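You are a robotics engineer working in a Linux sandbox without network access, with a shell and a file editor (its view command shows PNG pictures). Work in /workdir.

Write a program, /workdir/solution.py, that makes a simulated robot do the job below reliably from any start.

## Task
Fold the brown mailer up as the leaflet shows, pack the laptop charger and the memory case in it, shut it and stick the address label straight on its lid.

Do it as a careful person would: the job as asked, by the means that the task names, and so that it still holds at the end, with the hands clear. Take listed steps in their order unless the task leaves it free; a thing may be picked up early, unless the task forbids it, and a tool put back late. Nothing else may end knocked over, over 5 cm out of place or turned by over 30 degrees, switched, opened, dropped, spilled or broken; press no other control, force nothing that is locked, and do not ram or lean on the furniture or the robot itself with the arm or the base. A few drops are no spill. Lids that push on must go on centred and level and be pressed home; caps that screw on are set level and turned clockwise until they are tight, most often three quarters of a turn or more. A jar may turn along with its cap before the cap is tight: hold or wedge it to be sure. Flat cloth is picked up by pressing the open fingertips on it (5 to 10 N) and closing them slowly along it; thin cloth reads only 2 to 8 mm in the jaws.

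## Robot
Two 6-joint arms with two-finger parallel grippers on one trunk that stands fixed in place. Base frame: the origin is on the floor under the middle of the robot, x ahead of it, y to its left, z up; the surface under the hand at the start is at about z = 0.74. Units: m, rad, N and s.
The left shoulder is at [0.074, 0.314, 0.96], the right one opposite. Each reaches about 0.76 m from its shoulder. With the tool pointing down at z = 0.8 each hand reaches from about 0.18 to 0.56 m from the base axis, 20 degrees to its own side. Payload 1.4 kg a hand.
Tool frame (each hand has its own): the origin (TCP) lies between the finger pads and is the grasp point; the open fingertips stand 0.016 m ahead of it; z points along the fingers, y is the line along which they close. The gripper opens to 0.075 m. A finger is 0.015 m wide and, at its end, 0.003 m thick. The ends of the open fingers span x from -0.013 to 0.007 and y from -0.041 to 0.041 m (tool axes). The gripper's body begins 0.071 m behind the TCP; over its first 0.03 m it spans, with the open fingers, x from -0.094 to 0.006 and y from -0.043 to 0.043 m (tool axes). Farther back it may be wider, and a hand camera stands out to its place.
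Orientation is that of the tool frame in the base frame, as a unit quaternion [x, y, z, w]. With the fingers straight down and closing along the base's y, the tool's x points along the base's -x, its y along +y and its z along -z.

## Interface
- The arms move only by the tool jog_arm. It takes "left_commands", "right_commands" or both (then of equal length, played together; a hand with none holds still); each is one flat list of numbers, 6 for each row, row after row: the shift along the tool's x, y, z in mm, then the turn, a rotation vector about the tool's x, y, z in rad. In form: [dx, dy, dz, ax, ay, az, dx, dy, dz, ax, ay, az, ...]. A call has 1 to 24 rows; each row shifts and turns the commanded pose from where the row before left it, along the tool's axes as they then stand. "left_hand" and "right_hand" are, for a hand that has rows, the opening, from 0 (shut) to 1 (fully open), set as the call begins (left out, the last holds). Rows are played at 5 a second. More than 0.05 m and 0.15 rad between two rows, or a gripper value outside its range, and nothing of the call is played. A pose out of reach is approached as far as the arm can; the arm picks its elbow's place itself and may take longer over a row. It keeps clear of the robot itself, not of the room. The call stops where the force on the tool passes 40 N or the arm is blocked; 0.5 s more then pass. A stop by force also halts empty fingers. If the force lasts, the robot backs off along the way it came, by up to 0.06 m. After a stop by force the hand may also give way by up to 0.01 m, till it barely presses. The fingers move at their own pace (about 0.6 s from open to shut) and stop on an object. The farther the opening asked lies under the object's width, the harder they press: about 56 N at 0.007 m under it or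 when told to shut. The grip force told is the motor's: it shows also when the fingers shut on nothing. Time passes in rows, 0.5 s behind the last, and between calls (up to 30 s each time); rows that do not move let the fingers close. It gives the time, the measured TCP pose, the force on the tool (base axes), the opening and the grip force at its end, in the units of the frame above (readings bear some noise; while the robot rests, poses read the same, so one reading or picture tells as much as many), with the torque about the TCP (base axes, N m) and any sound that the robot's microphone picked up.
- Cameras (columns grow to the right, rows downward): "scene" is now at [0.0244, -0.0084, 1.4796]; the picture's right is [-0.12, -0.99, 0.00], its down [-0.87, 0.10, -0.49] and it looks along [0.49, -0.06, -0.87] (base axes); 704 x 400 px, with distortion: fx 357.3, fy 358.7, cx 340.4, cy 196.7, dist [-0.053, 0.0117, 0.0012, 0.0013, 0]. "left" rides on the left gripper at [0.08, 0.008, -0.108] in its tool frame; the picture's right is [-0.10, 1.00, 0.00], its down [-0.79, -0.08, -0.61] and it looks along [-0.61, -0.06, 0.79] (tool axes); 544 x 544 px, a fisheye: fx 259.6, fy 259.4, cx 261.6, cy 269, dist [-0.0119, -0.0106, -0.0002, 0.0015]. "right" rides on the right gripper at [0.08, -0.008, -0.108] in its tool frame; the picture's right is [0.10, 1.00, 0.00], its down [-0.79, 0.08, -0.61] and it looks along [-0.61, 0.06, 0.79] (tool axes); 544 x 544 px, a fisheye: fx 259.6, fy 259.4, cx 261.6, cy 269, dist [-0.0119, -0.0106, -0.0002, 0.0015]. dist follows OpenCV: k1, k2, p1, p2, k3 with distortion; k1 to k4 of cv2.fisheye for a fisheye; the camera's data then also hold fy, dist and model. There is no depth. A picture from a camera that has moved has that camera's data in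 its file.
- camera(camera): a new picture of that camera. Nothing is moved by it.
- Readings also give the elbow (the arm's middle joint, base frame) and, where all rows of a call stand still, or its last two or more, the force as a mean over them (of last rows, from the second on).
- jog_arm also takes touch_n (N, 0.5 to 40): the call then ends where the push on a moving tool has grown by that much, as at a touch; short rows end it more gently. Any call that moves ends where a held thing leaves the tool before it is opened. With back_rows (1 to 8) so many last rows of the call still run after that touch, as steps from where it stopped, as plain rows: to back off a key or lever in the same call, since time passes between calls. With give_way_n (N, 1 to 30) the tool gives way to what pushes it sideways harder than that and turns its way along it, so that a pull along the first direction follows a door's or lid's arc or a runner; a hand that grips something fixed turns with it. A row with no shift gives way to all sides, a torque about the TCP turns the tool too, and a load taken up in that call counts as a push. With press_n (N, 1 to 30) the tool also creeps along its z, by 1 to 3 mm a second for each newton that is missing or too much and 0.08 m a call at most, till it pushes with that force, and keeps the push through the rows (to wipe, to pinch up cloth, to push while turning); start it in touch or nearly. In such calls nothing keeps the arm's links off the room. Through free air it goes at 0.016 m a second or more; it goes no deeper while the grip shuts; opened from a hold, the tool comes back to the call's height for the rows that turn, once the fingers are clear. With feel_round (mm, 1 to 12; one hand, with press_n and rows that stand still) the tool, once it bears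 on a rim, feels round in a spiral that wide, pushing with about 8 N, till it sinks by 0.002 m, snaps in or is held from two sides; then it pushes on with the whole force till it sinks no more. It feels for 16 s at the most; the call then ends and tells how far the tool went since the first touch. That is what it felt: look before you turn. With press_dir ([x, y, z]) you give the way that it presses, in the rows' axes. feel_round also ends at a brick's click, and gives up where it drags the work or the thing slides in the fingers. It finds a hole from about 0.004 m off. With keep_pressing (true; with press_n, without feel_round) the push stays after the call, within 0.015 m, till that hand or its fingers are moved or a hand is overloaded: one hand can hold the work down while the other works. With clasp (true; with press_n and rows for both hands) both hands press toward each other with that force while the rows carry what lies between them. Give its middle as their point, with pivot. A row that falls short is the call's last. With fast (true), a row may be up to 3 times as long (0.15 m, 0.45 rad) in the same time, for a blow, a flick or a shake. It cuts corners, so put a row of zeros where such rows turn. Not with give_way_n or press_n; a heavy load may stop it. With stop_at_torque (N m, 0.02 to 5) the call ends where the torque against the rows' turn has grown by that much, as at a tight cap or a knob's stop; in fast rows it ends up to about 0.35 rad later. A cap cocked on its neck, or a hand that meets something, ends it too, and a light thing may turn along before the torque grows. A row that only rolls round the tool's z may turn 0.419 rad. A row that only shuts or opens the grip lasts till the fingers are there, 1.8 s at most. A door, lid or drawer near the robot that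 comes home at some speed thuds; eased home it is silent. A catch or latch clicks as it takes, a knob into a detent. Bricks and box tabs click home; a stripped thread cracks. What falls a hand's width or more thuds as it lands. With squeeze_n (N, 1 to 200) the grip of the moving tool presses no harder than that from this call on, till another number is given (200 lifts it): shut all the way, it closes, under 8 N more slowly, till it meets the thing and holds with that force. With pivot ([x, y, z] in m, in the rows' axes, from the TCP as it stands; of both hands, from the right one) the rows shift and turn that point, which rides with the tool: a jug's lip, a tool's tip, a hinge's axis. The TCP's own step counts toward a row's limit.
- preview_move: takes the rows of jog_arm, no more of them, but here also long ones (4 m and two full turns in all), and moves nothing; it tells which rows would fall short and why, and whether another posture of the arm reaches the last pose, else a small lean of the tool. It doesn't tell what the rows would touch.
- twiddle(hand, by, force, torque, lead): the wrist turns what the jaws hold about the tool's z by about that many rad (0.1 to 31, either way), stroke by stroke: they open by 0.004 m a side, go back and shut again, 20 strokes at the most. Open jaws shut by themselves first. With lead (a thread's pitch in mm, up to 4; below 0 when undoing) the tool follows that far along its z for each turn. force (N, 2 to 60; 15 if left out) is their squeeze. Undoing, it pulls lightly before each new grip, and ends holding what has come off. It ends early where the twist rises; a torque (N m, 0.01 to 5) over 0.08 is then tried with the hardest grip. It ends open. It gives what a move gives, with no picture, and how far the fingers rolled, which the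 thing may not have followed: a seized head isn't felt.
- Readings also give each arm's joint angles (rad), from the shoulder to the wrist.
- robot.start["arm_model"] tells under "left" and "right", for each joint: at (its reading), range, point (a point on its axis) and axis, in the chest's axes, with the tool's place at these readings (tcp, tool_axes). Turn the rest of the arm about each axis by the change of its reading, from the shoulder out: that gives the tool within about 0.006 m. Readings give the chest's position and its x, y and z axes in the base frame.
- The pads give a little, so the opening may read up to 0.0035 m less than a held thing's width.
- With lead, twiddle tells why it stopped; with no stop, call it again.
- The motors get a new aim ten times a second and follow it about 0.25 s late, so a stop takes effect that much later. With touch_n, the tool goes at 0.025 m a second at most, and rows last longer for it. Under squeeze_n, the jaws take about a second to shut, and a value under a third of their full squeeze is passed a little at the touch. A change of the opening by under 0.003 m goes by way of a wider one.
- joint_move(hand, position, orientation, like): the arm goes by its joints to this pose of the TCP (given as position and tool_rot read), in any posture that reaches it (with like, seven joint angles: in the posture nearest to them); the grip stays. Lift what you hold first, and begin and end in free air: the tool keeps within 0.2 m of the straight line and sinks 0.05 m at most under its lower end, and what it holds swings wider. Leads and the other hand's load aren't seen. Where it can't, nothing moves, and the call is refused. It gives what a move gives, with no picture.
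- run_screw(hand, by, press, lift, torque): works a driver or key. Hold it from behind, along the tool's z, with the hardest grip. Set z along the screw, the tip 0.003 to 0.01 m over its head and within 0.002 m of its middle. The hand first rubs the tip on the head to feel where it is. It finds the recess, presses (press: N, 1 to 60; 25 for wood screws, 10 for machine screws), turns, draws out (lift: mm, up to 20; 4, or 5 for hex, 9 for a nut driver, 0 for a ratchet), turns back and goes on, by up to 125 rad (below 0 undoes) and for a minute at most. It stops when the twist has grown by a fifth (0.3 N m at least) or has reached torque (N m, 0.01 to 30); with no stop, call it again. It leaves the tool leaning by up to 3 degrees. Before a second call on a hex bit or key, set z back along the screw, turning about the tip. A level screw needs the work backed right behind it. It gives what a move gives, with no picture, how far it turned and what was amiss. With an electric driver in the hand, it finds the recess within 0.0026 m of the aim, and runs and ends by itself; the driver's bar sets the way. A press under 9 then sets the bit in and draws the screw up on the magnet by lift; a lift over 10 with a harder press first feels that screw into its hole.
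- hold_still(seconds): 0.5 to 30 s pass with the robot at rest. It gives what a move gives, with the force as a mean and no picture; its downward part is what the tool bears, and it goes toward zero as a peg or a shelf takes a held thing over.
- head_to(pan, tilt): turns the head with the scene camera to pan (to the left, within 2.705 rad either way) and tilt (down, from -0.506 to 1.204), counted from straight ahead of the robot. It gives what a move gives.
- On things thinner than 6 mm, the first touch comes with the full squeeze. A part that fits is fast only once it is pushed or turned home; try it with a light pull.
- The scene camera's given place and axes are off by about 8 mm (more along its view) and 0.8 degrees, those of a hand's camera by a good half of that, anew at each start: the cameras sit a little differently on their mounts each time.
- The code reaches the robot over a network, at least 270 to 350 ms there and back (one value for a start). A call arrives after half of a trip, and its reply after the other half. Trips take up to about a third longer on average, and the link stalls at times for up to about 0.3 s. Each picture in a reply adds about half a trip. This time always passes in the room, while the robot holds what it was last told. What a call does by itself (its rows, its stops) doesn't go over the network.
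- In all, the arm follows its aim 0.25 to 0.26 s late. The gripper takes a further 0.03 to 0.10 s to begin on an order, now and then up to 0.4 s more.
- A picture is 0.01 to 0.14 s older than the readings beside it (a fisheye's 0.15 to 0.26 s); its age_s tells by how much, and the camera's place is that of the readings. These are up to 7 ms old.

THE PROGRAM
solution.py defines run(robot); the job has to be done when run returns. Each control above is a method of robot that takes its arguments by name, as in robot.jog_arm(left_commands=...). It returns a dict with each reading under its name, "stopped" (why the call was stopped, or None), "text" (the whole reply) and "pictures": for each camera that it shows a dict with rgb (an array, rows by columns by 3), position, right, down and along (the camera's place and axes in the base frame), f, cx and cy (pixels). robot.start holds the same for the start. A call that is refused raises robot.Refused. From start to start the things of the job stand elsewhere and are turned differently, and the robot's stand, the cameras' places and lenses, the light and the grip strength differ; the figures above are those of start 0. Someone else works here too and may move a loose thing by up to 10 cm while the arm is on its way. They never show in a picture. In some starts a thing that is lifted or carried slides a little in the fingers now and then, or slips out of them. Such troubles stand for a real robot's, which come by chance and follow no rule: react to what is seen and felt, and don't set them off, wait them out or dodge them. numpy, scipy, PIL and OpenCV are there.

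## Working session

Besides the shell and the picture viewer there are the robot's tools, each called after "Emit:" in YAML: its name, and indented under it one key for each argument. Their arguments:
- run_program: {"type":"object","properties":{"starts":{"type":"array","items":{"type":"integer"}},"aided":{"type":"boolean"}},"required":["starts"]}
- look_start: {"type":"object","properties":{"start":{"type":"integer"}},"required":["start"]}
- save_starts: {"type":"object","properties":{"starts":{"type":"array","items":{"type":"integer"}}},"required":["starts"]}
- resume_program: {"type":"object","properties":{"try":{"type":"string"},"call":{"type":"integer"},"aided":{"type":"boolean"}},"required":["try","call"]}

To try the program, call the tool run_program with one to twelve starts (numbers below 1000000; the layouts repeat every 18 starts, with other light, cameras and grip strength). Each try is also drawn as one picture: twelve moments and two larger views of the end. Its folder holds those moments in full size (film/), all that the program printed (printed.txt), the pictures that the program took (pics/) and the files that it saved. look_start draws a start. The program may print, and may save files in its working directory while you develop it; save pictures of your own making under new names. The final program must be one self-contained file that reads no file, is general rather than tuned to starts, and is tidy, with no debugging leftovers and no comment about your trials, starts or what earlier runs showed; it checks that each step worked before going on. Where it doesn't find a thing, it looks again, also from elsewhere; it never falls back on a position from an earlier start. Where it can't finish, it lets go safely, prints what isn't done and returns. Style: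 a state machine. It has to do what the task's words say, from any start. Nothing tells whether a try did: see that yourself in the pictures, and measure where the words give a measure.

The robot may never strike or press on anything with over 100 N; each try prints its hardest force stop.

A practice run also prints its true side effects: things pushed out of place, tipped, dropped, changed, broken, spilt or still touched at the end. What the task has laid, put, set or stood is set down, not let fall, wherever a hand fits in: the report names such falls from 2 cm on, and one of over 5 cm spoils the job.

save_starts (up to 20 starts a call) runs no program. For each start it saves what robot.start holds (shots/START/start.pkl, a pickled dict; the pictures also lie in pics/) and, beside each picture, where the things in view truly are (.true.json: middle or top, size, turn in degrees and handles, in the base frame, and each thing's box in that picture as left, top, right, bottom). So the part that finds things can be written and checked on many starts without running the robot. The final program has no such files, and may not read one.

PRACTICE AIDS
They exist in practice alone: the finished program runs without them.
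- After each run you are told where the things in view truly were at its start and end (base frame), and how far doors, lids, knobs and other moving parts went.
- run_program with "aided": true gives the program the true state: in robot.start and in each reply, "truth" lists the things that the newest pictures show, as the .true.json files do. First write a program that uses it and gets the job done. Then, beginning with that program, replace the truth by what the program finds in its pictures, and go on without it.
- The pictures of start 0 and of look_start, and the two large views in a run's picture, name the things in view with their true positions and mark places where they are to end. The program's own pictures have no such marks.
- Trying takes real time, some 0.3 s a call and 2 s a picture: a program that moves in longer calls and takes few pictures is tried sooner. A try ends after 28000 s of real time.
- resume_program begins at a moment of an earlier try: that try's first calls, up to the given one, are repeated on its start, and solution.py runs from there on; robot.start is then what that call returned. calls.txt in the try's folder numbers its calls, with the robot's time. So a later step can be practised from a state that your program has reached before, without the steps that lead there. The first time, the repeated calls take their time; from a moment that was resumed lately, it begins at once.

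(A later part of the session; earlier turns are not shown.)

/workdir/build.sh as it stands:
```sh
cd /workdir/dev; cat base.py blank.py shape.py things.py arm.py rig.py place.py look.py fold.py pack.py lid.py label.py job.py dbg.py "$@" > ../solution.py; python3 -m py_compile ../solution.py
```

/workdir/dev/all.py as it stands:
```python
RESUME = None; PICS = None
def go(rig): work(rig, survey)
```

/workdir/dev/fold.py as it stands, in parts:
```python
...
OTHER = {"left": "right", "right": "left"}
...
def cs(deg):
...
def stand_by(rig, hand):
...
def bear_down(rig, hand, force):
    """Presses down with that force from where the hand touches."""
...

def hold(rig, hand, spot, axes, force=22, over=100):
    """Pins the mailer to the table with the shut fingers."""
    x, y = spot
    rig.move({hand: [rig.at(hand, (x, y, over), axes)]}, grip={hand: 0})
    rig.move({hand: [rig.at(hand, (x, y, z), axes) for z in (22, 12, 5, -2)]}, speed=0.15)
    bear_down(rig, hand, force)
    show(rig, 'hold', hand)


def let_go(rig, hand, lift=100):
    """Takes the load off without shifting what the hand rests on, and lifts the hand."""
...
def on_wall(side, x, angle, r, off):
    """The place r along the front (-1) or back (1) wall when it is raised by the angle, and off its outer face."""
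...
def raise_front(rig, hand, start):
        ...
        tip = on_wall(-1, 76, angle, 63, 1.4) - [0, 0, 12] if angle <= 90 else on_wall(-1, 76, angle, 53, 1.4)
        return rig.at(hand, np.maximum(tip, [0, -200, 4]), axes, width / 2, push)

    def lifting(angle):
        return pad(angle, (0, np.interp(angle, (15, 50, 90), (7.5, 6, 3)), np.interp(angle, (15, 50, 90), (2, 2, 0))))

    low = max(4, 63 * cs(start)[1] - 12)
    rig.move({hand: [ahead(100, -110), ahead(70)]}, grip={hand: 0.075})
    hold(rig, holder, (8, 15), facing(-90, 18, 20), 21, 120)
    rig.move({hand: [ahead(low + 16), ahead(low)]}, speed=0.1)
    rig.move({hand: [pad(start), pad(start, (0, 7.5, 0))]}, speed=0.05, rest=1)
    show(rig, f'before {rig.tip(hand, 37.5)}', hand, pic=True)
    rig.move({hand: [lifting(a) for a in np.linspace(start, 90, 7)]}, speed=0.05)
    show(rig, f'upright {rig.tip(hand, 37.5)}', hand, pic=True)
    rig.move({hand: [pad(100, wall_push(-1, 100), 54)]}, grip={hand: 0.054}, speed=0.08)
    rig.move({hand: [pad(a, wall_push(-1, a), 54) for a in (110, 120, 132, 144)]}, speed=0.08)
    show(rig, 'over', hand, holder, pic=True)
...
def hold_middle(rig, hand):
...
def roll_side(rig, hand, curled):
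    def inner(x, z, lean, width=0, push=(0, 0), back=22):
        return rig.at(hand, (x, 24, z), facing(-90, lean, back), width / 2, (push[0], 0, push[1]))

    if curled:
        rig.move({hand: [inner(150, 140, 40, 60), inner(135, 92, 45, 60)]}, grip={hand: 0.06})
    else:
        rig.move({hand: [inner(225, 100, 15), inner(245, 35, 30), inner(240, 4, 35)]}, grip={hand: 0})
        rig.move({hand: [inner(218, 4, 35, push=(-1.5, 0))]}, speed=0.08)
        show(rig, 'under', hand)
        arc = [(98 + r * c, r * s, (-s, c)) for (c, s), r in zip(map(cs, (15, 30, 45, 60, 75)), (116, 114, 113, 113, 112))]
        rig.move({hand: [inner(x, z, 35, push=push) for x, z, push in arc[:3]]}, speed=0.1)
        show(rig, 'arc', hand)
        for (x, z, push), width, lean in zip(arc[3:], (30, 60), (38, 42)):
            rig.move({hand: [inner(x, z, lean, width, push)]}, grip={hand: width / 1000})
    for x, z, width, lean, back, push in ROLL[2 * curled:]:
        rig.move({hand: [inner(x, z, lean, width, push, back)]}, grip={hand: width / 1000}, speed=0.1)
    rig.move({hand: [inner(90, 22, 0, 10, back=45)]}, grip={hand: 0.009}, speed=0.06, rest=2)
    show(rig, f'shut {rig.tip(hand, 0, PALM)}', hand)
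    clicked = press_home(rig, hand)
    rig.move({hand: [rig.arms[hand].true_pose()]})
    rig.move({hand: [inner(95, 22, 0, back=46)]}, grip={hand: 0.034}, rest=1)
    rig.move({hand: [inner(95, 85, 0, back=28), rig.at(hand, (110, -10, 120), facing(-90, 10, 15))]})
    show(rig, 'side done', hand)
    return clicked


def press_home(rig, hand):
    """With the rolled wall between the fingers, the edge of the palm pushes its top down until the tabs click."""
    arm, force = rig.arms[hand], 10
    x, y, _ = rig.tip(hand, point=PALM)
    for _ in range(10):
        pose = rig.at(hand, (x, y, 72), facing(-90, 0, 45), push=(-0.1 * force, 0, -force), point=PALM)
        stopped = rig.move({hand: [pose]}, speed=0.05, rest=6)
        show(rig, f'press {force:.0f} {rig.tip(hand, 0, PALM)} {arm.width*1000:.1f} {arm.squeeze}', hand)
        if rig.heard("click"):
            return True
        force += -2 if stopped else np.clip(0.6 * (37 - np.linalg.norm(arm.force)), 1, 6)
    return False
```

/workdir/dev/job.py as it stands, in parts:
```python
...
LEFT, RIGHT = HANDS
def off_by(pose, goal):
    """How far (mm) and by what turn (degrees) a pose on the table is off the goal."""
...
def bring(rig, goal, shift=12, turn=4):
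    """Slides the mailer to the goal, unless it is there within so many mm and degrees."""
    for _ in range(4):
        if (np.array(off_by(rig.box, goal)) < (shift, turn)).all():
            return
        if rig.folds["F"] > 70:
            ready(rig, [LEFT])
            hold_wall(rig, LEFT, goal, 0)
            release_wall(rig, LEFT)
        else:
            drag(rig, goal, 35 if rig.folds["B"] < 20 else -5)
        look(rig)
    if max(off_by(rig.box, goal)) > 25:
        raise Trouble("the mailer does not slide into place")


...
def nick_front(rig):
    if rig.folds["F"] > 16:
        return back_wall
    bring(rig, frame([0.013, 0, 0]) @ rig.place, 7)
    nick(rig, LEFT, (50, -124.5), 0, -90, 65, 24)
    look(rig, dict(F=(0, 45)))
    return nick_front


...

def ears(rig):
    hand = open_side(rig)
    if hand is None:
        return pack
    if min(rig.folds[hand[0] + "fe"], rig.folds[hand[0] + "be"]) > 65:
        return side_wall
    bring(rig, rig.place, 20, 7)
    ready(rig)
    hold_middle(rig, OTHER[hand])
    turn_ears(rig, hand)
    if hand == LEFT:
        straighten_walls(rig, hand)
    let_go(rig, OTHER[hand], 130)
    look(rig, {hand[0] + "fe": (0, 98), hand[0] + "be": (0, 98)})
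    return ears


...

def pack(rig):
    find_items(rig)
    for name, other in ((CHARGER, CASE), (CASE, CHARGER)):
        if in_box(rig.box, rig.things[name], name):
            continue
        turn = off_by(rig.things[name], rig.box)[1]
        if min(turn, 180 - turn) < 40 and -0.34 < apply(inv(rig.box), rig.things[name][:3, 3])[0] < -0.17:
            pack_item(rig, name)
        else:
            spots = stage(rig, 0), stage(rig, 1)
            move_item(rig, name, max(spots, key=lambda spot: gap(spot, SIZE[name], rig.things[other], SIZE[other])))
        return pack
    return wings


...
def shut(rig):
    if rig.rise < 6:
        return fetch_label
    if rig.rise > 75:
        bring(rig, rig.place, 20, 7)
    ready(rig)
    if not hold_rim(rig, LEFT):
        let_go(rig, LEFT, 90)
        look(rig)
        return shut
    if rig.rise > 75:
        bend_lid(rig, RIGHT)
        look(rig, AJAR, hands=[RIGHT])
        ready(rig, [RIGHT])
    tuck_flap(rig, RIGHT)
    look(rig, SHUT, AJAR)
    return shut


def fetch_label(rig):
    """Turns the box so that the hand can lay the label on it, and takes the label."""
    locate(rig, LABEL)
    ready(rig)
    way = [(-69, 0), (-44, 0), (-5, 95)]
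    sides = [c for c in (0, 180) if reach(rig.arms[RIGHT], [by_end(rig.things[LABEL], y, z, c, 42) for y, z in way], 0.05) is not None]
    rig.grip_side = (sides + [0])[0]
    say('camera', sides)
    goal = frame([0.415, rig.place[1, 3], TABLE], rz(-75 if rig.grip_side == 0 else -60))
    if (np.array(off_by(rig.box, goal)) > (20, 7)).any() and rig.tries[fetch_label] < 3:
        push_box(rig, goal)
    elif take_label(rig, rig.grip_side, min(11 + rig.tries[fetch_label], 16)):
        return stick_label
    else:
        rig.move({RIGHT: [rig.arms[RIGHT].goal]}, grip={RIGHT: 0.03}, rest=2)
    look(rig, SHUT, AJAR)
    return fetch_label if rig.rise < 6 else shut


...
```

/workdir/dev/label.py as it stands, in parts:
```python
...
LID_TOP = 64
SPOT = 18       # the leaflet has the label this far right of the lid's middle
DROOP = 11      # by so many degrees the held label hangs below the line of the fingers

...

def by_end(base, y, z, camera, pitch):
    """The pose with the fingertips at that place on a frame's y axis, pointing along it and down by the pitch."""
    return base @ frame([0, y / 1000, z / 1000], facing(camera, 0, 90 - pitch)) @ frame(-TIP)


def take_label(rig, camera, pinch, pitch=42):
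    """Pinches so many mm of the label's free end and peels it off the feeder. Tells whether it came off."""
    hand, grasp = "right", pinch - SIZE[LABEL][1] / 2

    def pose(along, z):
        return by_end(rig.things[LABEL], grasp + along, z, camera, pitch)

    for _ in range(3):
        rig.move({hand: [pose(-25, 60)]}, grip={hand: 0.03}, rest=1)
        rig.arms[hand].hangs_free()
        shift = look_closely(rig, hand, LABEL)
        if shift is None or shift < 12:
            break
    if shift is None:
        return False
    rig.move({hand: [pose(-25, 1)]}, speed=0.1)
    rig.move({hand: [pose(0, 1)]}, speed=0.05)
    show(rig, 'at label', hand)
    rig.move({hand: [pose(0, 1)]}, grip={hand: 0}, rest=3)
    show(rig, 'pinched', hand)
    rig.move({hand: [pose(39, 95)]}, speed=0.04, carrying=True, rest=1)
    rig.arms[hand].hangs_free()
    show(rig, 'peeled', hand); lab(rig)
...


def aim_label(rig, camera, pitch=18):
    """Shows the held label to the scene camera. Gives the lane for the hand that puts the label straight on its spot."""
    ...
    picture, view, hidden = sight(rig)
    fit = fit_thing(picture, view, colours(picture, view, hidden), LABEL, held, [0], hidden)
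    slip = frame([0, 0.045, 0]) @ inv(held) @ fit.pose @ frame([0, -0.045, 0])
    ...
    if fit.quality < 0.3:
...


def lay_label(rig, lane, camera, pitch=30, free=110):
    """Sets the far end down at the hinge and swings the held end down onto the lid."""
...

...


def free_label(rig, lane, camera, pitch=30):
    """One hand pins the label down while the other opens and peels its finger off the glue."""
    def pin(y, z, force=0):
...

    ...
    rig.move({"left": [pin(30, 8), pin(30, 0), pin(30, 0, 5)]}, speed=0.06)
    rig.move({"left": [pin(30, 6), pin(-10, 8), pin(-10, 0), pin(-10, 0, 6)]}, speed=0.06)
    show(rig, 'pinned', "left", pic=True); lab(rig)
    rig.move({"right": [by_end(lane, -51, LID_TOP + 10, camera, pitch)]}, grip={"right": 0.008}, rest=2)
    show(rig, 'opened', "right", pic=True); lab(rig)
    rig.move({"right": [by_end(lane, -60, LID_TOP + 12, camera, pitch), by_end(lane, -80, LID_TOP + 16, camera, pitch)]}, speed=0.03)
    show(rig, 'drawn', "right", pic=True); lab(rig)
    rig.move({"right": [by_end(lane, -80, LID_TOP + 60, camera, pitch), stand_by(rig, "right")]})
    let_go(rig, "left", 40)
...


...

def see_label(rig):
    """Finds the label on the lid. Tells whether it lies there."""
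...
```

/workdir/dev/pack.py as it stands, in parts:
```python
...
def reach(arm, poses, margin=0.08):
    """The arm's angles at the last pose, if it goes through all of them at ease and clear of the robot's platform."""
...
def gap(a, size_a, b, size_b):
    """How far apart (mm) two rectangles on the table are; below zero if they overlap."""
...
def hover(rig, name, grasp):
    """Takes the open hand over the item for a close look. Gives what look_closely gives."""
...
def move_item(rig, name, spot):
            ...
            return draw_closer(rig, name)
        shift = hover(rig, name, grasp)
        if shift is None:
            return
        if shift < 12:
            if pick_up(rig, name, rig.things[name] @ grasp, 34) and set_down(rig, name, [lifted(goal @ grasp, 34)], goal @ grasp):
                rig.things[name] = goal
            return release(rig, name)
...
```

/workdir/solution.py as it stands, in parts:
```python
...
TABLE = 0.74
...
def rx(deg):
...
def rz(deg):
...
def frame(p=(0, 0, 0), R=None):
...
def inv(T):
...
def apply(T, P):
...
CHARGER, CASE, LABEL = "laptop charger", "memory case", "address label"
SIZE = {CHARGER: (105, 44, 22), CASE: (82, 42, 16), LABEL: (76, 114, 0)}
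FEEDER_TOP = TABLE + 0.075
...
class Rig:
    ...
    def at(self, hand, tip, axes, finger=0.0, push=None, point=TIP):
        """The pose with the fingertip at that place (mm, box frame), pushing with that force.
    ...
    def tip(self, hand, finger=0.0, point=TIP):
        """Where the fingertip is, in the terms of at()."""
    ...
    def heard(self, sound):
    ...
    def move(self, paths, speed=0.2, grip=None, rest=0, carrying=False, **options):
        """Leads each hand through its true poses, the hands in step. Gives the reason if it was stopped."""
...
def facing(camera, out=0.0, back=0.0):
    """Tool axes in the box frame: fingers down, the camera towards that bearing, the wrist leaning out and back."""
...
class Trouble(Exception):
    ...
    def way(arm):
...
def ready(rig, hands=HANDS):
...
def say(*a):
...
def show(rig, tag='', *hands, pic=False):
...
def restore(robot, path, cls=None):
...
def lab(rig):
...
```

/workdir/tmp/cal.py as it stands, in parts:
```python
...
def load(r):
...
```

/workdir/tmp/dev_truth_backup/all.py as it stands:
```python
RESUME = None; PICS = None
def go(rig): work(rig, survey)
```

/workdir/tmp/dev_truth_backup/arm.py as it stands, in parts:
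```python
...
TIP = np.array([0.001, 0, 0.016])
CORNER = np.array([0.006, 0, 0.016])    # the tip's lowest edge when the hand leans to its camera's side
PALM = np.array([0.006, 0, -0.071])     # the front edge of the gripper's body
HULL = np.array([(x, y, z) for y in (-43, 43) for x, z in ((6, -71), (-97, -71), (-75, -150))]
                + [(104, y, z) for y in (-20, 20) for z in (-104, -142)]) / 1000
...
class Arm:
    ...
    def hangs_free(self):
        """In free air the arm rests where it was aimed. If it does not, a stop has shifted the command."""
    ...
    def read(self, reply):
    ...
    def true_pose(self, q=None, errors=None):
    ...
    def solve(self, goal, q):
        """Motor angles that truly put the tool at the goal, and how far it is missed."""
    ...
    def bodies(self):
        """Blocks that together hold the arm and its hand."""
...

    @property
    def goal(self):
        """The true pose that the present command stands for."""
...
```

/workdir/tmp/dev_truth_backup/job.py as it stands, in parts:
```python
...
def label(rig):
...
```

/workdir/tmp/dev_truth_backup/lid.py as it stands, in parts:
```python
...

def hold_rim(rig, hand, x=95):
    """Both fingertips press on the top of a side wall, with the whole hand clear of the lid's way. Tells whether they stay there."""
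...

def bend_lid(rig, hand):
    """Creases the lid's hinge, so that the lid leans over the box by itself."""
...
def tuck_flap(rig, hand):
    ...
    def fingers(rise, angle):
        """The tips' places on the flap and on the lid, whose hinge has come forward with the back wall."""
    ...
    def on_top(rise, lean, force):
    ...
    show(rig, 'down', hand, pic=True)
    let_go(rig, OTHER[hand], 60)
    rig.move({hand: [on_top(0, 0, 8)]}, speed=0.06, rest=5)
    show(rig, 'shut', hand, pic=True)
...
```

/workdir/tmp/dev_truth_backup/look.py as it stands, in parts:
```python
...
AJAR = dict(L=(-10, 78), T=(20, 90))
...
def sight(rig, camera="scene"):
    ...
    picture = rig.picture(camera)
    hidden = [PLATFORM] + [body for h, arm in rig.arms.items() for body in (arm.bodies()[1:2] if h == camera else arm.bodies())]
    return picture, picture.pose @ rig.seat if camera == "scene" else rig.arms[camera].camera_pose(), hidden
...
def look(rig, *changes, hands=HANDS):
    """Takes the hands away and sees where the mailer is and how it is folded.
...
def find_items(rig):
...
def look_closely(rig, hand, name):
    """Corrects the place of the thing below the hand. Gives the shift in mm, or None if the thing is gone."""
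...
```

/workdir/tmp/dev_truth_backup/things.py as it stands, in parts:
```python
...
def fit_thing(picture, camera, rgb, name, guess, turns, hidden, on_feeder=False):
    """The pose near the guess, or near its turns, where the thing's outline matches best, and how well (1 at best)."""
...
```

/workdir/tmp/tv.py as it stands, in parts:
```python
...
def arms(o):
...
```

```bash
cd /workdir; for s in 14 6 3; do echo "== $s"; awk '/MARK front_wall1/,/MARK ears1/' runs/070_start$s/out.txt | grep -vE "resync|dwelt" | cut -c1-170 | sed -E 's/ (l|r)(be|fe|i|o|t|w)=[0-9]+(\/[0-9]+)?//g; s/ L=-?[0-9]+(\/-?[0-9]+)?//' | head -22; done
```

```text
== 14
MARK front_wall1 181 t 403.3 23:54:36
#186 hold r(9,14,2)F(4,-4,24)w0 B=68 F=18 |373,19,-92
#188 before [  78.5 -114.9   11. ] l(80,-78,14)F(-2,-4,0)w75 B=68 F=21 |373,19,-92
#189 upright [  82.4 -102.5   42.3] l(83,-65,44)F(0,0,-2)w75 B=69 F=21 |380,22,-96 stopped in row 8 (right hand): the force on the tool passed 
#191 over l(93,29,31)F(0,-4,2)w54 r(4,20,6)F(-0,-1,-0)w0 B=69 F=21 |380,22,-96
#194 front done l(230,-36,171)F(-1,-1,-1)w54 B=69 F=21 |380,22,-96
#196 look q0.97 |380,22,-96 err-0,0,0.3 F=21 B=67
MARK front_wall2 196 t 462.2 23:55:59
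#199 dragged l(132,10,2)F(0,5,8)w0 r(128,-4,3)F(-0,2,13)w0 B=69 F=21 |373,21,-94
#200 dragged l(128,-6,1)F(1,4,9)w0 r(131,-5,3)F(-2,2,12)w0 B=69 F=21 |366,20,-92
#201 dragged l(129,-6,1)F(0,3,9)w0 r(131,-5,3)F(-1,1,13)w0 B=69 F=21 |366,20,-92
#204 look q0.97 |365,20,-92 err-0,-1,0.0 F=22 B=66
#209 hold r(7,16,2)F(4,-2,26)w0 B=69 F=21 |367,22,-92
#211 before [  79.8 -111.    16.3] l(81,-74,19)F(2,-5,1)w75 B=69 F=25 |369,22,-92
#212 upright [ 86.  -85.1  48.4] l(87,-48,47)F(1,-10,-0)w75 B=70 F=48 |375,24,-96
#214 over l(94,24,27)F(2,-4,1)w54 r(5,25,2)F(2,-2,21)w0 B=70 F=23 |381,25,-99
#217 front done l(231,-40,170)F(0,-1,1)w54 B=70 F=23 |382,26,-99
#219 look q0.97 |381,26,-99 err0,-1,-0.0 F=23 B=68
MARK front_wall3 219 t 539.6 23:57:52
#222 dragged l(131,12,1)F(1,5,9)w0 r(133,-3,3)F(-3,-0,11)w0 B=70 F=23 |371,21,-95
#223 dragged l(127,-6,2)F(-0,5,9)w0 r(135,-5,3)F(-3,2,11)w0 B=70 F=23 |365,19,-93
#224 dragged l(129,-5,1)F(-2,4,11)w0 r(134,-6,3)F(-0,1,11)w0 B=70 F=23 |365,19,-93
== 6
MARK front_wall1 221 t 498.6 23:56:49
#226 hold r(8,14,0)F(5,-3,23)w0 B=72 F=24 lbe=-2 rbe=-4 |360,43,-93
#228 before [  74.  -113.9   18.9] l(75,-77,22)F(-1,-4,-0)w75 B=72 F=26 lbe=-2 rbe=-4 |360,43,-94
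#229 upright [ 78.6 -87.5  52.3] l(79,-50,51)F(-0,-7,-0)w75 B=72 F=59 lbe=-2 rbe=-4 |363,44,-95
#231 over l(89,34,35)F(-0,-3,1)w54 r(3,19,5)F(1,-0,2)w0 B=72 F=28 lbe=-2 rbe=-4 |371,46,-99
#234 front done l(229,-35,173)F(-1,-1,-0)w54 B=72 F=28 lbe=-2 rbe=-4 |371,45,-99
#236 look q0.96 |370,45,-100 err-0,-1,-0.5 F=29 B=70
MARK front_wall2 236 t 558.8 23:58:15
#239 dragged l(129,12,2)F(1,4,8)w0 r(135,-7,2)F(-2,-1,7)w0 B=72 F=28 lbe=-2 rbe=-4 |368,44,-96
#240 dragged l(129,-3,2)F(1,5,9)w0 r(135,-6,2)F(1,-3,7)w0 B=72 F=28 lbe=-2 rbe=-4 |363,45,-93
#241 dragged l(131,-3,2)F(-2,6,9)w0 r(134,-6,2)F(0,-2,6)w0 B=72 F=28 lbe=-2 rbe=-4 |363,45,-93
#244 look q0.96 |363,45,-93 err-0,-0,-0.2 F=27 B=71
#249 hold r(7,15,1)F(3,-2,24)w0 B=72 F=28 lbe=-2 rbe=-4 |364,46,-93
#251 before [  74.6 -111.2   22.5] l(76,-74,25)F(-0,-3,1)w75 B=72 F=32 lbe=-2 rbe=-4 |364,46,-93
#252 upright [ 78.  -77.9  50.8] l(79,-40,51)F(0,-6,0)w75 B=73 F=70 lbe=-2 rbe=-4 |366,47,-95
#254 over l(83,0,31)F(-1,-6,6)w54 r(6,17,1)F(3,-3,23)w0 B=73 F=136 lbe=-2 lfe=-3 rbe=-4 rfe=-3 |367,47,-95
#257 front done l(229,-39,170)F(-0,-1,-0)w54 B=73 F=81 lbe=-2 rbe=-4 |367,48,-95
#259 look q0.96 |367,48,-95 err-0,0,-0.2 F=80 B=71
MARK front_wall3 259 t 636.6 00:00:14
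MARK ears1 259 t 636.6 00:00:14
== 3
MARK front_wall1 147 t 325.9 23:52:39
#152 hold r(7,11,1)F(5,-2,23)w0 B=72 F=22 |372,17,-93
#154 before [  76.8 -113.6   17. ] l(78,-76,20)F(0,-5,0)w75 B=72 F=25 |372,17,-93
#155 upright [ 79.7 -78.3  52.8] l(81,-41,53)F(1,-5,-0)w75 B=72 F=68 |374,18,-95
#157 over l(80,11,40)F(1,-6,9)w54 r(6,13,1)F(4,-3,24)w0 B=72 F=138 lfe=-6 rfe=-6 |374,18,-95
#160 front done l(231,-38,170)F(-0,-1,0)w54 B=72 F=83 |375,18,-95
#162 look q0.96 |375,19,-95 err-1,0,0.0 F=82 B=71
MARK front_wall2 162 t 386.3 23:54:10
MARK ears1 162 t 386.3 23:54:10
```

```bash
cd /workdir; for s in 2 ; do echo "== $s"; awk '/MARK side_wall2/,/MARK pack1/' runs/070_start$s/out.txt | grep -vE "resync|dwelt" | cut -c1-190 | sed -E 's/ l(be|fe|i|o|t|w)=[0-9]+(\/[0-9]+)?//g; s/ [LFB]=-?[0-9]+(\/-?[0-9]+)?//g' | head -34; done; awk '/MARK side_wall2/,/MARK ears5/' runs/070_start6/out.txt | grep -vE "resync|dwelt" | cut -c1-190 | sed -E 's/ l(be|fe|i|o|t|w)=[0-9]+(\/[0-9]+)?//g; s/ [LFB]=-?[0-9]+(\/-?[0-9]+)?//g' | head -8
```

```text
== 2
MARK side_wall2 223 t 537.5 23:58:32
#227 hold l(14,6,4)F(4,-3,27)w0 rbe=88 rfe=86 ri=16 |360,26,-90
#229 under r(217,25,5)F(1,1,1)w0 rbe=88 rfe=86 ri=16 |360,37,-90
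#230 arc r(178,24,78)F(1,-3,-1)w0 rbe=88 rfe=86 ri=32 ro=21 rt=9 |360,41,-90
#243 shut [ 96.7 -40.3  76. ] r(98,24,18)F(-1,0,-1)w9 rbe=80 rfe=80 ri=54 ro=22 rt=6 |361,142,-92
#244 press 10 [103.7 -47.2  62.7] 8.4 0.1 r(106,16,3)F(3,-4,10)w8 rbe=80 rfe=80 ri=51 ro=20 rt=5 |362,143,-92
#245 press 16 [102.9 -48.4  61.8] 8.4 0.0 r(105,15,2)F(4,-5,15)w8 rbe=80 rfe=80 ri=52 ro=20 rt=5 |362,143,-92
#246 press 22 [103.4 -48.8  60.8] 8.4 0.0 r(106,16,2)F(3,-5,22)w8 rbe=80 rfe=80 ri=52 ro=19 rt=5 |363,143,-93
#247 press 28 [103.4 -49.9  59.6] 8.4 0.0 r(107,15,2)F(3,-8,26)w8 rbe=80 rfe=80 ri=53 ro=18 rt=6 |363,143,-93
#248 press 34 [104.3 -51.9  55.5] 8.1 0.0 r(108,13,-2)F(4,-9,30)w8 rbe=80 rfe=79 ri=54 ro=18 rt=6 |364,143,-93
#249 press 37 [104.7 -52.5  54.8] 8.1 0.0 r(109,13,-3)F(7,-10,32)w8 rbe=79 rfe=79 ri=53 ro=18 rt=6 |364,144,-94
#250 press 38 [104.7 -53.   54.3] 8.1 0.2 r(109,13,-3)F(6,-10,34)w8 rbe=79 rfe=79 ri=54 ro=18 rt=6 |364,144,-94
#251 press 39 [104.9 -53.5  53.8] 8.1 0.0 r(109,12,-3)F(6,-12,34)w8 rbe=79 rfe=79 ri=54 ro=17 rt=6 |365,144,-94
#252 press 40 [105.3 -53.6  53.8] 8.1 0.1 r(110,12,-3)F(6,-11,35)w8 rbe=79 rfe=79 ri=54 ro=17 rt=6 |365,144,-94
#253 press 41 [102.  -47.2  60.8] 8.7 0.0 r(107,21,7)F(1,0,1)w9 rbe=79 rfe=78 ri=50 ro=20 rt=5 |367,144,-95 stopped in row 3 (right hand
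#256 side done r(113,-13,112)F(1,-4,-0)w34 rbe=78 rfe=78 ri=33 ro=21 |369,144,-96
#259 look q0.96 |370,145,-97 err-1,0,-0.7 rfe=78 rbe=78 ro=26 rt=5 ri=17
MARK ears5 259 t 606.6 00:00:38
MARK side_wall3 259 t 606.6 00:00:38
#264 wall held l(59,-70,45)F(-1,2,0)w3 rbe=78 rfe=78 ri=33 ro=20 |353,21,-90
#269 look q0.96 |353,22,-90 err-1,0,0.0 rfe=78 rbe=76 ro=21 rt=12/1! ri=17/33!
#273 hold l(17,4,4)F(4,-3,26)w0 rbe=78 rfe=78 ri=33 ro=20 |354,20,-90
#275 under r(211,26,9)F(1,-1,3)w0 rbe=78 rfe=78 ri=33 ro=20 |354,20,-90
#276 arc r(174,25,82)F(1,1,-1)w0 rbe=78 rfe=78 ri=37 ro=33 rt=2 |354,20,-90
#292 shut [ 96.4 -39.3  80.6] r(98,26,23)F(1,0,1)w9 rbe=90 rfe=90 ri=121 ro=90 rt=58 |357,21,-90
#294 press 10 [ 97.1 -38.2  73.1] 9.0 5.1 r(98,28,16)F(3,-3,11)w9 rbe=90 rfe=90 ri=119 ro=90 rt=61 |358,21,-90
#295 press 16 [ 96.7 -39.1  72.2] 9.0 5.4 r(98,27,15)F(3,-1,17)w9 rbe=90 rfe=90 ri=117 ro=90 rt=62 |358,21,-90
#296 press 22 [ 97.5 -39.1  71.6] 9.0 5.8 r(98,27,15)F(3,-3,24)w9 rbe=90 rfe=90 ri=114 ro=90 rt=66 |358,21,-90
#297 press 28 [ 97.9 -39.7  69. ] 9.3 5.9 r(99,27,13)F(2,-3,29)w9 rbe=90 rfe=90 ri=103 ro=90 rt=77 |358,21,-90
#298 press 33 [ 99.  -40.7  66.3] 9.3 6.3 r(101,26,10)F(4,-4,30)w9 rbe=90 rfe=90 ri=99 ro=90 rt=81 |358,21,-90 heard: click, click
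#301 side done r(111,-13,118)F(2,-4,-2)w34 rbe=90 rfe=90 ri=99 ro=90 rt=80 |358,21,-90
#304 look q0.97 |358,21,-90 err0,1,-0.5
MARK ears6 304 t 702.2 00:03:39
MARK pack1 304 t 702.2 00:03:39
MARK side_wall2 327 t 807.2 00:05:16
#331 hold l(16,5,2)F(4,-4,26)w0 rbe=84 rfe=90 ri=15 |373,48,-95
#333 under r(219,26,15)F(4,-13,14)w0 rbe=84 rfe=90 ri=12 rt=-2 |374,48,-95
#334 arc r(175,23,84)F(0,-1,-1)w0 rbe=84 rfe=90 ri=12 rt=-2 |374,48,-95
#347 shut [ 95.6 -44.4  79.2] r(96,20,21)F(-1,-0,-0)w8 rbe=90 rfe=90 ri=12 rt=-2 |374,48,-95
#348 press 10 [100.1 -52.   66.5] 8.3 0.4 r(101,12,7)F(1,-1,10)w8 rbe=84 rfe=90 ri=12 rt=-2 |374,48,-95
#349 press 16 [100.1 -51.   65.2] 8.5 0.6 r(101,13,7)F(2,1,14)w8 rbe=84 rfe=90 ri=12 |374,48,-95
#350 press 22 [100.2 -48.9  63.9] 8.5 0.9 r(101,16,6)F(2,0,16)w8 rbe=84 rfe=89 ri=12 |374,48,-95
```

```bash
cd /workdir; sed -n '225,243p' runs/070_start2/calls.txt | cut -c1-200; python3 - <<'E'
import pickle,numpy as np,sys
np.set_printoptions(precision=1,suppress=True)
d=pickle.load(open('runs/070_start2/log.pkl','rb'))
for e in d['defl']:
    if 225<=e['n']<=234: print(e['n'],e['h'],e['F'],(e['path'][-1]-e['q'])*57.3)
E
```

```text
225 545.8 s jog_arm
226 548.0 s jog_arm
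227 549.4 s jog_arm
228 553.6 s jog_arm
229 554.8 s jog_arm
230 556.8 s jog_arm
231 558.4 s jog_arm
232 560.0 s jog_arm
233 561.2 s jog_arm
234 562.2 s jog_arm
235 563.3 s jog_arm
236 564.5 s jog_arm
237 565.8 s jog_arm
238 567.1 s jog_arm
239 568.3 s jog_arm
240 569.6 s jog_arm
241 570.7 s jog_arm
242 572.2 s jog_arm
243 573.7 s jog_arm
225 left [-0.5  0.1 -0.4] [-0.4 -0.2 -0.2  0.4 -0.3 -0.1]
226 left [-1.5  1.2  5.3] [-0.5  1.   0.3 -0.8 -0.5 -0.1]
227 left [-3.1  3.8 27.3] [-0.2  5.9  3.2  2.5  3.3 -0.8]
228 right [-2.6  0.6  1.2] [-0.2  1.3  0.8 -2.6 -0.5  0.8]
229 right [ 0.8 -1.1  1.3] [ 0.2 -0.  -0.1  0.4 -1.  -0.2]
230 right [-2.6 -1.  -0.6] [-0.1 -0.2 -0.5  0.4 -1.5 -0.4]
231 right [ 1.1 -1.5 -1.6] [-0.  -0.4 -0.4  0.4 -1.5 -0.4]
232 right [-0.1 -0.5  1.1] [ 0.  -0.4  0.1 -0.1 -1.6 -0.2]
233 right [-1.8 -3.1  2.5] [ 0.2 -0.6  0.4 -0.9 -1.1  0.3]
234 right [-1.5 -1.5  2.2] [ 0.4 -0.4 -0.1 -0.7 -0.5  0.1]
```

```bash
cd /workdir; grep -h "press 10" runs/06[0-9]_*/out.txt runs/070_*/out.txt | sed -E 's/.*\] ([0-9.]+) ([0-9.]+) .*/\2/' | sort -n | tr '\n' ' '
python3 - <<'E'
import re
def sub(path, old, new, n=1):
    s=open(path).read(); assert s.count(old)>=1, (path, old); open(path,'w').write(s.replace(old,new) if n==0 else s.replace(old,new,n))
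# lid
s=open('dev/lid.py').read()
a=s.index('def hold_rim'); b=s.index('def bend_lid')
s=s[:a]+'''def by_corner(rig, hand, out=0, up=0):
    """The pose that pinches the front wall's top from the side, with the whole hand clear of the lid's way."""
    return rig.at(hand, on_wall(-1, 60, 85, 49, 0) + [out, 0, up], rx(5) @ facing(0, 62), point=CORNER)


def hold_corner(rig, hand):
    """Tells whether the wall is between the fingers."""
    rig.move({hand: [by_corner(rig, hand, 50, 65), by_corner(rig, hand, 10, 30)]}, grip={hand: 0.026})
    rig.move({hand: [by_corner(rig, hand, 0, up) for up in (12, 4, 0)]}, speed=0.08)
    rig.move({hand: [by_corner(rig, hand)]}, grip={hand: 0}, rest=2)
    bear_down(rig, hand, 7)
    show(rig, f'corner {rig.tip(hand, point=CORNER)} {rig.arms[hand].width}', hand, pic=True)
    return rig.arms[hand].width > 0.0008


def release_corner(rig, hand):
    rig.move({hand: [rig.arms[hand].true_pose()]})
    rig.move({hand: [rig.arms[hand].true_pose()]}, grip={hand: 0.009}, rest=1)
    rig.move({hand: [by_corner(rig, hand, 20, 13), by_corner(rig, hand, 50, 30), by_corner(rig, hand, 90, 70)]}, speed=0.1)


'''+s[b:]
s=s.replace('''    let_go(rig, OTHER[hand], 60)
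    rig.move({hand: [on_top(0, 0, 8)]}''','''    release_corner(rig, OTHER[hand])
    show(rig, 'released', hand, pic=True)
    rig.move({hand: [on_top(0, 0, 8)]}''')
open('dev/lid.py','w').write(s)
sub('dev/job.py','''    if not hold_rim(rig, LEFT):
        let_go(rig, LEFT, 90)
        look(rig)
        return shut
    if rig.rise > 75:
        bend_lid(rig, RIGHT)
        look(rig, AJAR, hands=[RIGHT])
        ready(rig, [RIGHT])
''','''    if not hold_corner(rig, LEFT):
        release_corner(rig, LEFT)
        look(rig)
        return shut
    if rig.rise > 75:
        bend_lid(rig, RIGHT)
        rig.folds.update(B=91, L=25)
''')
# bring
sub('dev/job.py','''    for _ in range(4):
        if (np.array(off_by(rig.box, goal)) < (shift, turn)).all():
            return
        if rig.folds["F"] > 70:''','''    for _ in range(4):
        before = rig.box
        if (np.array(off_by(rig.box, goal)) < (shift, turn)).all():
            return
        if rig.folds["F"] > 70:''')
sub('dev/job.py','''        look(rig)
    if max(off_by(rig.box, goal)) > 25:''','''        look(rig)
        if max(off_by(rig.box, before)) < 4 and max(off_by(rig.box, goal)) < 20:
            return
    if max(off_by(rig.box, goal)) > 25:''')
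sub('dev/job.py','''    bring(rig, frame([0.013, 0, 0]) @ rig.place, 7)
''','''    bring(rig, frame([0.013, 0, 0]) @ rig.place, 7 if rig.tries[nick_front] % 3 == 1 else 20)
''')
# feeder clearance
sub('dev/job.py','''def ears(rig):''','''def side_place(rig, hand):
    """The work place, moved to the left as far as the right hand needs to pass the feeder."""
    feeder = rig.things[LABEL] @ frame([0, 0.025, 0])
    places = [frame([0, shift / 1000, 0]) @ rig.place for shift in range(0, 91 if hand == RIGHT else 1, 15)]
    return next((p for p in places if gap(p @ frame([0.27, -0.025, 0]), (150, 230, 0), feeder, (120, 118, 0)) > 25), places[-1])


def ears(rig):''')
sub('dev/job.py','''    bring(rig, rig.place, 20, 7)
    ready(rig)
    hold_middle(rig, OTHER[hand])''','''    bring(rig, side_place(rig, hand), 20, 7)
    ready(rig)
    hold_middle(rig, OTHER[hand])''',0)
sub('dev/job.py','''def pack(rig):
    find_items(rig)''','''def pack(rig):
    bring(rig, rig.place, 20, 7)
    find_items(rig)''')
# own fingers
sub('dev/arm.py','''    @property
    def goal(self):''','''    def jaws(self):
        """Blocks that hold what the hand's own camera sees of it: the two fingers and the palm."""
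        edges = [(x, self.width / 2 + y, z) for x in (-0.014, 0.008) for y, z in ((-0.001, 0.018), (0.005, 0.018), (-0.001, -0.071), (0.03, -0.071))]
        return [apply(self.true_pose(), points) for points in (edges, np.array(edges) * [1, -1, 1], HULL[[0, 1, 3, 4]])]

    @property
    def goal(self):''')
sub('dev/look.py','(arm.bodies()[1:2] if h == camera else arm.bodies())','(arm.jaws() if h == camera else arm.bodies())')
sub('dev/pack.py','''    shift = hover(rig, name, grasp)
    if shift is None or shift > 15:
        return
    berth''','''    shift = hover(rig, name, grasp)
    if shift is not None and 15 < shift < 40:
        shift = hover(rig, name, grasp)
    if shift is None or shift > 15:
        return
    berth''')
# press_home
sub('dev/fold.py','''        if rig.heard("click"):
            return True
        force += -2 if stopped else np.clip(0.6 * (37 - np.linalg.norm(arm.force)), 1, 6)
    return False''','''        if rig.heard("click") or arm.squeeze < 1 and rig.tip(hand, point=PALM)[2] < 66:
            return
        force += -2 if stopped else np.clip(0.6 * (37 - np.linalg.norm(arm.force)), 1, 6)''')
sub('dev/fold.py','    clicked = press_home(rig, hand)','    press_home(rig, hand)')
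sub('dev/fold.py','''    show(rig, 'side done', hand)
    return clicked
''','''    show(rig, 'side done', hand)
''')
# two-point hold
sub('dev/fold.py','''def hold(rig, hand, spot, axes, force=22, over=100):
    """Pins the mailer to the table with the shut fingers."""
    x, y = spot
    rig.move({hand: [rig.at(hand, (x, y, over), axes)]}, grip={hand: 0})''','''def hold(rig, hand, spot, axes, force=22, over=100, spread=0):
    """Pins the mailer to the table with the fingertips; spread apart, they also keep it from turning."""
    x, y = spot
    rig.move({hand: [rig.at(hand, (x, y, over), axes)]}, grip={hand: spread / 1000})''')
sub('dev/fold.py','hold(rig, holder, (8, 15), facing(-90, 18, 20), 21, 120)','hold(rig, holder, (20, 15), facing(-90, 0, 20), 21, 120, 68)')
# label
s=open('dev/label.py').read()
a=s.index('def take_label'); b=s.index('def aim_label')
s=s[:a]+'''def at_label(rig, camera, pitch, depth):
    """The pose on the line that slopes down to where the label bends, with the fingertips so many mm short of it."""
    c, n = cs(pitch)
    return by_end(rig.things[LABEL], STIFF - SIZE[LABEL][1] / 2 - depth * c, depth * n, camera, pitch)


def label_way(rig, camera, pitch):
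    """The hand's poses above the label, before it, round its end, and with the label peeled off."""
    edge = STIFF * cs(pitch)[0]
    return [by_end(rig.things[LABEL], -71, 60, camera, pitch), at_label(rig, camera, pitch, edge + 16),
            at_label(rig, camera, pitch, edge - PINCH), by_end(rig.things[LABEL], -5, 95, camera, pitch)]


def take_label(rig, camera, pitch):
    """Pinches the label's free end and peels the label off the feeder. Tells whether it came off."""
    hand, below = "right", STIFF * cs(pitch)[1]
    for _ in range(3):
        rig.move({hand: label_way(rig, camera, pitch)[:1]}, grip={hand: (below + 5) / 500}, rest=1)
        rig.arms[hand].hangs_free()
        shift = look_closely(rig, hand, LABEL)
        if shift is None or shift < 12:
            break
    if shift is None:
        return False
    _, before, around, peeled = label_way(rig, camera, pitch)
    rig.move({hand: [before]}, speed=0.1)
    rig.move({hand: [around]}, speed=0.05, rest=1)
    show(rig, 'at label', hand, pic=True)
    # The lower finger sticks where it first meets the label's edge, so the hand backs out as that edge swings up.
    for half in np.linspace(below, 0, 6):
        rig.move({hand: [at_label(rig, camera, pitch, np.sqrt(STIFF ** 2 - half ** 2) - PINCH)]}, grip={hand: half / 500}, rest=1)
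    rig.move({hand: [rig.arms[hand].goal]}, rest=2)
    show(rig, f'pinched {(inv(rig.arms[hand].goal) @ rig.arms[hand].true_pose())[:3, 3] * 1000} {rig.arms[hand].width}', hand, pic=True)
    rig.move({hand: [peeled]}, speed=0.04, carrying=True, rest=1)
    rig.arms[hand].hangs_free()
    show(rig, 'peeled', hand, pic=True); lab(rig)
    shift = look_closely(rig, hand, LABEL)
    return shift is None or shift > 15


'''+s[b:]
s=s.replace('''DROOP = 11 ''','''STIFF = 38      # the label bends this far from its end
PINCH = 13      # so much of it is taken between the fingers
DROOP = 11 ''')
a=s.index('def lay_label'); b=s.index('def free_label')
s=s[:a]+'''def laying(lane, camera, slope, lift=0, back=0, pitch=30):
    """The pose that holds the label with its far end at the lid's hinge and at that slope to the lid."""
    y, z = (SIZE[LABEL][1] - STIFF) * np.array(cs(slope)) + (STIFF - PINCH) * np.array(cs(pitch))
    return by_end(lane, SIZE[LABEL][1] / 2 - y - back, LID_TOP + z + lift, camera, pitch)


def lay_label(rig, lane, camera):
    """Sets the far end down at the hinge and swings the held end down onto the lid."""
    rig.move({"right": [laying(lane, camera, 44, lift) for lift in (30, 8)]}, carrying=True)
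    show(rig, 'over', "right", pic=True); lab(rig)
    rig.move({"right": [laying(lane, camera, 44, -3)]}, speed=0.03, carrying=True)
    rig.move({"right": [laying(lane, camera, slope, -2) for slope in np.linspace(44, 1, 6)]}, speed=0.05, carrying=True)
    show(rig, 'laid', "right", pic=True); lab(rig)


'''+s[b:]
s=s.replace('def free_label(rig, lane, camera, pitch=30):','def free_label(rig, lane, camera):')
s=s.replace('[by_end(lane, -51, LID_TOP + 10, camera, pitch)]','[laying(lane, camera, 0, 0, 1)]')
s=s.replace('[by_end(lane, -60, LID_TOP + 12, camera, pitch), by_end(lane, -80, LID_TOP + 16, camera, pitch)]','[laying(lane, camera, 0, 2, 14), laying(lane, camera, 0, 4, 40)]')
s=s.replace('[by_end(lane, -80, LID_TOP + 60, camera, pitch), stand_by','[laying(lane, camera, 0, 48, 40), stand_by')
s=s.replace('pin(30, 6), pin(-10, 8), pin(-10, 0), pin(-10, 0, 6)','pin(30, 6), pin(-5, 8), pin(-5, 0), pin(-5, 0, 6)')
open('dev/label.py','w').write(s)
sub('dev/job.py','''    way = [(-69, 0), (-44, 0), (-5, 95)]
    sides = [c for c in (0, 180) if reach(rig.arms[RIGHT], [by_end(rig.things[LABEL], y, z, c, 42) for y, z in way], 0.05) is not None]
    rig.grip_side = (sides + [0])[0]
    say('camera', sides)
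''','''    grasps = [(camera, pitch) for pitch in (32, 42, 52, 60) for camera in (0, 180)]
    rig.grip_side, pitch = next((g for g in grasps if reach(rig.arms[RIGHT], label_way(rig, *g), 0.05) is not None), (0, 60))
    say('camera', rig.grip_side, pitch)
''')
sub('dev/job.py','take_label(rig, rig.grip_side, min(11 + rig.tries[fetch_label], 16))','take_label(rig, rig.grip_side, pitch)')
E
cat > tmp/rl.py <<'E'
import sys,pickle,numpy as np
sys.path.insert(0,'.')
import solution as S
from solution import *
S.say=lambda *a:None
class R: pass
d=pickle.load(open('runs/070_start3/cp_fetch_label2.pkl','rb'))
r=R(); r.start=dict(d['rig']['reply']); r.Refused=Exception
rig=restore(r,'runs/070_start3/cp_fetch_label2.pkl')
L=[(.58,-.36,-89),(.53,-.38,-54),(.47,-.35,-107),(.46,-.39,-114),(.38,-.42,-112),(.53,-.37,-65),(.46,-.28,-122),(.32,-.48,-105),(.53,-.45,-59),(.42,-.38,-112),(.52,-.25,-73),(.53,-.43,-108),(.41,-.42,-85),(.54,-.32,-64),(.45,-.39,-107),(.42,-.43,-72),(.48,-.29,-76),(.50,-.39,-64)]
a=rig.arms['right']; a.aimed=a.solve(stand_by(rig,'right'),a.aimed)[0]
for k,(x,y,t) in enumerate(L):
    rig.things[LABEL]=frame([x,y,FEEDER_TOP],rz(t))
    rig.place=frame([0.357,np.clip(y+.335,.02,.06),TABLE],rz(-90))
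    print(k,[(c,p) for p in (32,42,52,60) for c in (0,180) if reach(a,label_way(rig,c,p),0.05) is not None], round((side_place(rig,'right')-rig.place)[1,3]*1000))
rig.box=rig.place; a=rig.arms['left']; a.aimed=a.solve(stand_by(rig,'left'),a.aimed)[0]
for dx in (-.02,0,.02):
  for y in (0,.08):
    rig.box=frame([.357+dx,y,TABLE],rz(-90)); q=reach(a,[by_corner(rig,'left',50,65),by_corner(rig,'left')],0.0); print(dx,y,None if q is None else q*57.3, a.solve(by_corner(rig,'left'),a.aimed)[1])
print(a.chain.range.T*57.3)
E
./build.sh all.py; python3 tmp/rl.py
```

```text
0.0 0.0 0.1 0.1 0.4 0.8 1.0 1.2 1.9 2.2 2.2 2.3 2.4 2.7 3.2 3.9 4.0 4.1 4.5 4.8 4.8 5.1 5.3 5.4 5.8 5.8 6.0 6.0 6.4 7.0 7.2 7.4 8.0 8.6 9.2 9.7 17.8 19.2 33.5 0 [(0, 32), (180, 32), (0, 42), (180, 42), (0, 52), (180, 52), (0, 60), (180, 60)] 0
1 [(180, 32), (180, 42), (180, 52), (180, 60)] 0
2 [(0, 32), (180, 32), (0, 42), (180, 42), (0, 52), (180, 52), (0, 60), (180, 60)] 75
3 [(0, 32), (0, 42), (0, 52), (0, 60)] 30
4 [(0, 42), (0, 52), (0, 60)] 0
5 [(180, 32), (180, 42), (180, 52), (180, 60)] 0
6 [(0, 32), (0, 42), (0, 52), (0, 60)] 90
7 [] 0
8 [(180, 32), (180, 42), (180, 52), (180, 60)] 0
9 [(0, 32), (0, 42), (0, 52), (0, 60)] 45
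10 [(0, 32), (180, 32), (0, 42), (180, 42), (0, 52), (180, 52), (0, 60), (180, 60)] 90
11 [(0, 32), (180, 32), (0, 42), (180, 42), (0, 52), (180, 52), (0, 60), (180, 60)] 0
12 [(180, 32), (180, 42), (180, 52), (180, 60)] 0
13 [(180, 32), (180, 42), (180, 52), (180, 60)] 0
14 [(0, 32), (180, 32), (0, 42), (180, 42), (0, 52), (180, 52), (0, 60), (180, 60)] 30
15 [(180, 32), (180, 42), (180, 52), (180, 60)] 0
16 [(0, 32), (180, 32), (0, 42), (180, 42), (0, 52), (180, 52), (0, 60), (180, 60)] 90
17 [(180, 32), (180, 42), (180, 52), (180, 60)] 15
-0.02 0 [ 28.8  16.4 159.4 -41.4  41.9 -44.7] 1.135681382876646e-08
-0.02 0.08 [  8.   11.  158.1  -8.   30.8 -76.2] 4.2661486430311243e-07
0 0 [ 26.5  18.3 154.8 -36.6  40.3 -47.3] 1.5636578442961582e-09
0 0.08 [  7.3  14.1 153.1  -5.   30.6 -77.5] 9.538518302843315e-08
0.02 0 [ 24.6  20.3 150.1 -32.   39.  -49.7] 3.861261435575737e-07
0.02 0.08 [  6.7  17.1 148.1  -2.1  30.4 -78.7] 4.680712892086633e-08
[[-148.  -88.    2.  -88.    2. -118.]
 [ 173.  118.  175.   88.  178.  118.]]
```

```bash
cd /workdir; python3 - <<'E'
s=open('dev/label.py').read()
s=s.replace('''def by_end(base, y, z, camera, pitch):
    """The pose with the fingertips at that place on a frame's y axis, pointing along it and down by the pitch."""
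    return base @ frame([0, y / 1000, z / 1000], facing(camera, 0, 90 - pitch)) @ frame(-TIP)''','''def by_end(base, y, z, style, pitch):
    """The pose with the fingertips at that place on a frame's y axis, pointing along it and down by the pitch.

    style: the bearing of the hand's camera, and how far the wrist is swung to the right.
    """
    camera, swing = style
    return base @ frame([0, y / 1000, z / 1000], rx(90 - pitch) @ facing(camera, swing)) @ frame(-TIP)''')
import re
a=s.index('def at_label')
s=s[:a]+re.sub(r'(?<!scene )\bcamera\b(?=[,)])','style',s[a:s.index('def see_label')]).replace('fit_thing(picture, view','fit_thing(picture, view')+s[s.index('def see_label'):]
open('dev/label.py','w').write(s)
s=open('tmp/rl.py').read()
a=s.index('for k,(x,y,t)')
s=s[:a]+'''
for k,(x,y,t) in enumerate(L):
    if k not in (4,7,12,15): continue
    rig.things[LABEL]=frame([x,y,FEEDER_TOP],rz(t))
    print(k,[(c,w,p) for p in (32,42) for w in (0,15,-15,30,-30,45) for c in (0,180) if reach(a,label_way(rig,(c,w),p),0.05) is not None])
for c in (0,180):
  for w in (0,15,30,-15):
    ok=[]
    for yaw in (-105,-90,-75,-60,-45):
      good=True
      for y in (.02,.06):
        lane=frame([.415,y,TABLE],rz(yaw))@frame([.018,0,0])
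        way=[by_end(lane,-45,LID_TOP+95,(c,w),18),laying(lane,(c,w),44),laying(lane,(c,w),0),laying(lane,(c,w),0,4,40)]
        good&=reach(a,way,0.05) is not None
      if good: ok.append(yaw)
    print(c,w,ok)
'''
open('tmp/rl.py','w').write(s)
E
grep -n "camera\|style" dev/label.py | cut -c1-150; ./build.sh all.py; python3 tmp/rl.py
```

```text
27:def by_end(base, y, z, style, pitch):
30:    style: the bearing of the hand's camera, and how far the wrist is swung to the right.
32:    camera, swing = style
33:    return base @ frame([0, y / 1000, z / 1000], rx(90 - pitch) @ facing(camera, swing)) @ frame(-TIP)
36:def at_label(rig, style, pitch, depth):
39:    return by_end(rig.things[LABEL], STIFF - SIZE[LABEL][1] / 2 - depth * c, depth * n, style, pitch)
42:def label_way(rig, style, pitch):
45:    return [by_end(rig.things[LABEL], -71, 60, style, pitch), at_label(rig, style, pitch, edge + 16),
46:            at_label(rig, style, pitch, edge - PINCH), by_end(rig.things[LABEL], -5, 95, style, pitch)]
49:def take_label(rig, style, pitch):
53:        rig.move({hand: label_way(rig, style, pitch)[:1]}, grip={hand: (below + 5) / 500}, rest=1)
60:    _, before, around, peeled = label_way(rig, style, pitch)
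66:        rig.move({hand: [at_label(rig, style, pitch, np.sqrt(STIFF ** 2 - half ** 2) - PINCH)]}, grip={hand: half / 500}, rest=1)
76:def aim_label(rig, style, pitch=18):
77:    """Shows the held label to the scene camera. Gives the lane for the hand that puts the label straight on its spot."""
79:    rig.move({"right": [by_end(lane, -45, LID_TOP + 95, style, pitch)]}, carrying=True, rest=3)
90:def laying(lane, style, slope, lift=0, back=0, pitch=30):
93:    return by_end(lane, SIZE[LABEL][1] / 2 - y - back, LID_TOP + z + lift, style, pitch)
96:def lay_label(rig, lane, style):
98:    rig.move({"right": [laying(lane, style, 44, lift) for lift in (30, 8)]}, carrying=True)
100:    rig.move({"right": [laying(lane, style, 44, -3)]}, speed=0.03, carrying=True)
101:    rig.move({"right": [laying(lane, style, slope, -2) for slope in np.linspace(44, 1, 6)]}, speed=0.05, carrying=True)
105:def free_label(rig, lane, style):
114:    rig.move({"right": [laying(lane, style, 0, 0, 1)]}, grip={"right": 0.008}, rest=2)
116:    rig.move({"right": [laying(lane, style, 0, 2, 14), laying(lane, style, 0, 4, 40)]}, speed=0.03)
118:    rig.move({"right": [laying(lane, style, 0, 48, 40), stand_by(rig, "right")]})
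145:    picture, camera, hidden = rig.seen
147:    fit = fit_thing(picture, camera, colours(picture, camera, hidden), LABEL, spot, [-20, 0, 20], hidden)
4 [(0, 0, 42), (0, -15, 42), (0, 30, 42), (0, -30, 42)]
7 []
12 [(180, 0, 32), (180, 15, 32), (180, 30, 32), (180, 45, 32), (180, 0, 42), (180, 15, 42), (0, -15, 42), (180, -15, 42), (180, 30, 42), (0, -30, 42), (180, -30, 42), (180, 45, 42)]
15 [(180, 0, 32), (180, 15, 32), (180, -15, 32), (180, 30, 32), (180, 0, 42), (180, 15, 42), (180, -15, 42), (180, 30, 42), (180, -30, 42)]
0 0 [-45]
0 15 [-45]
0 30 [-60, -45]
0 -15 []
180 0 [-45]
180 15 [-45]
180 30 [-60, -45]
180 -15 []
```

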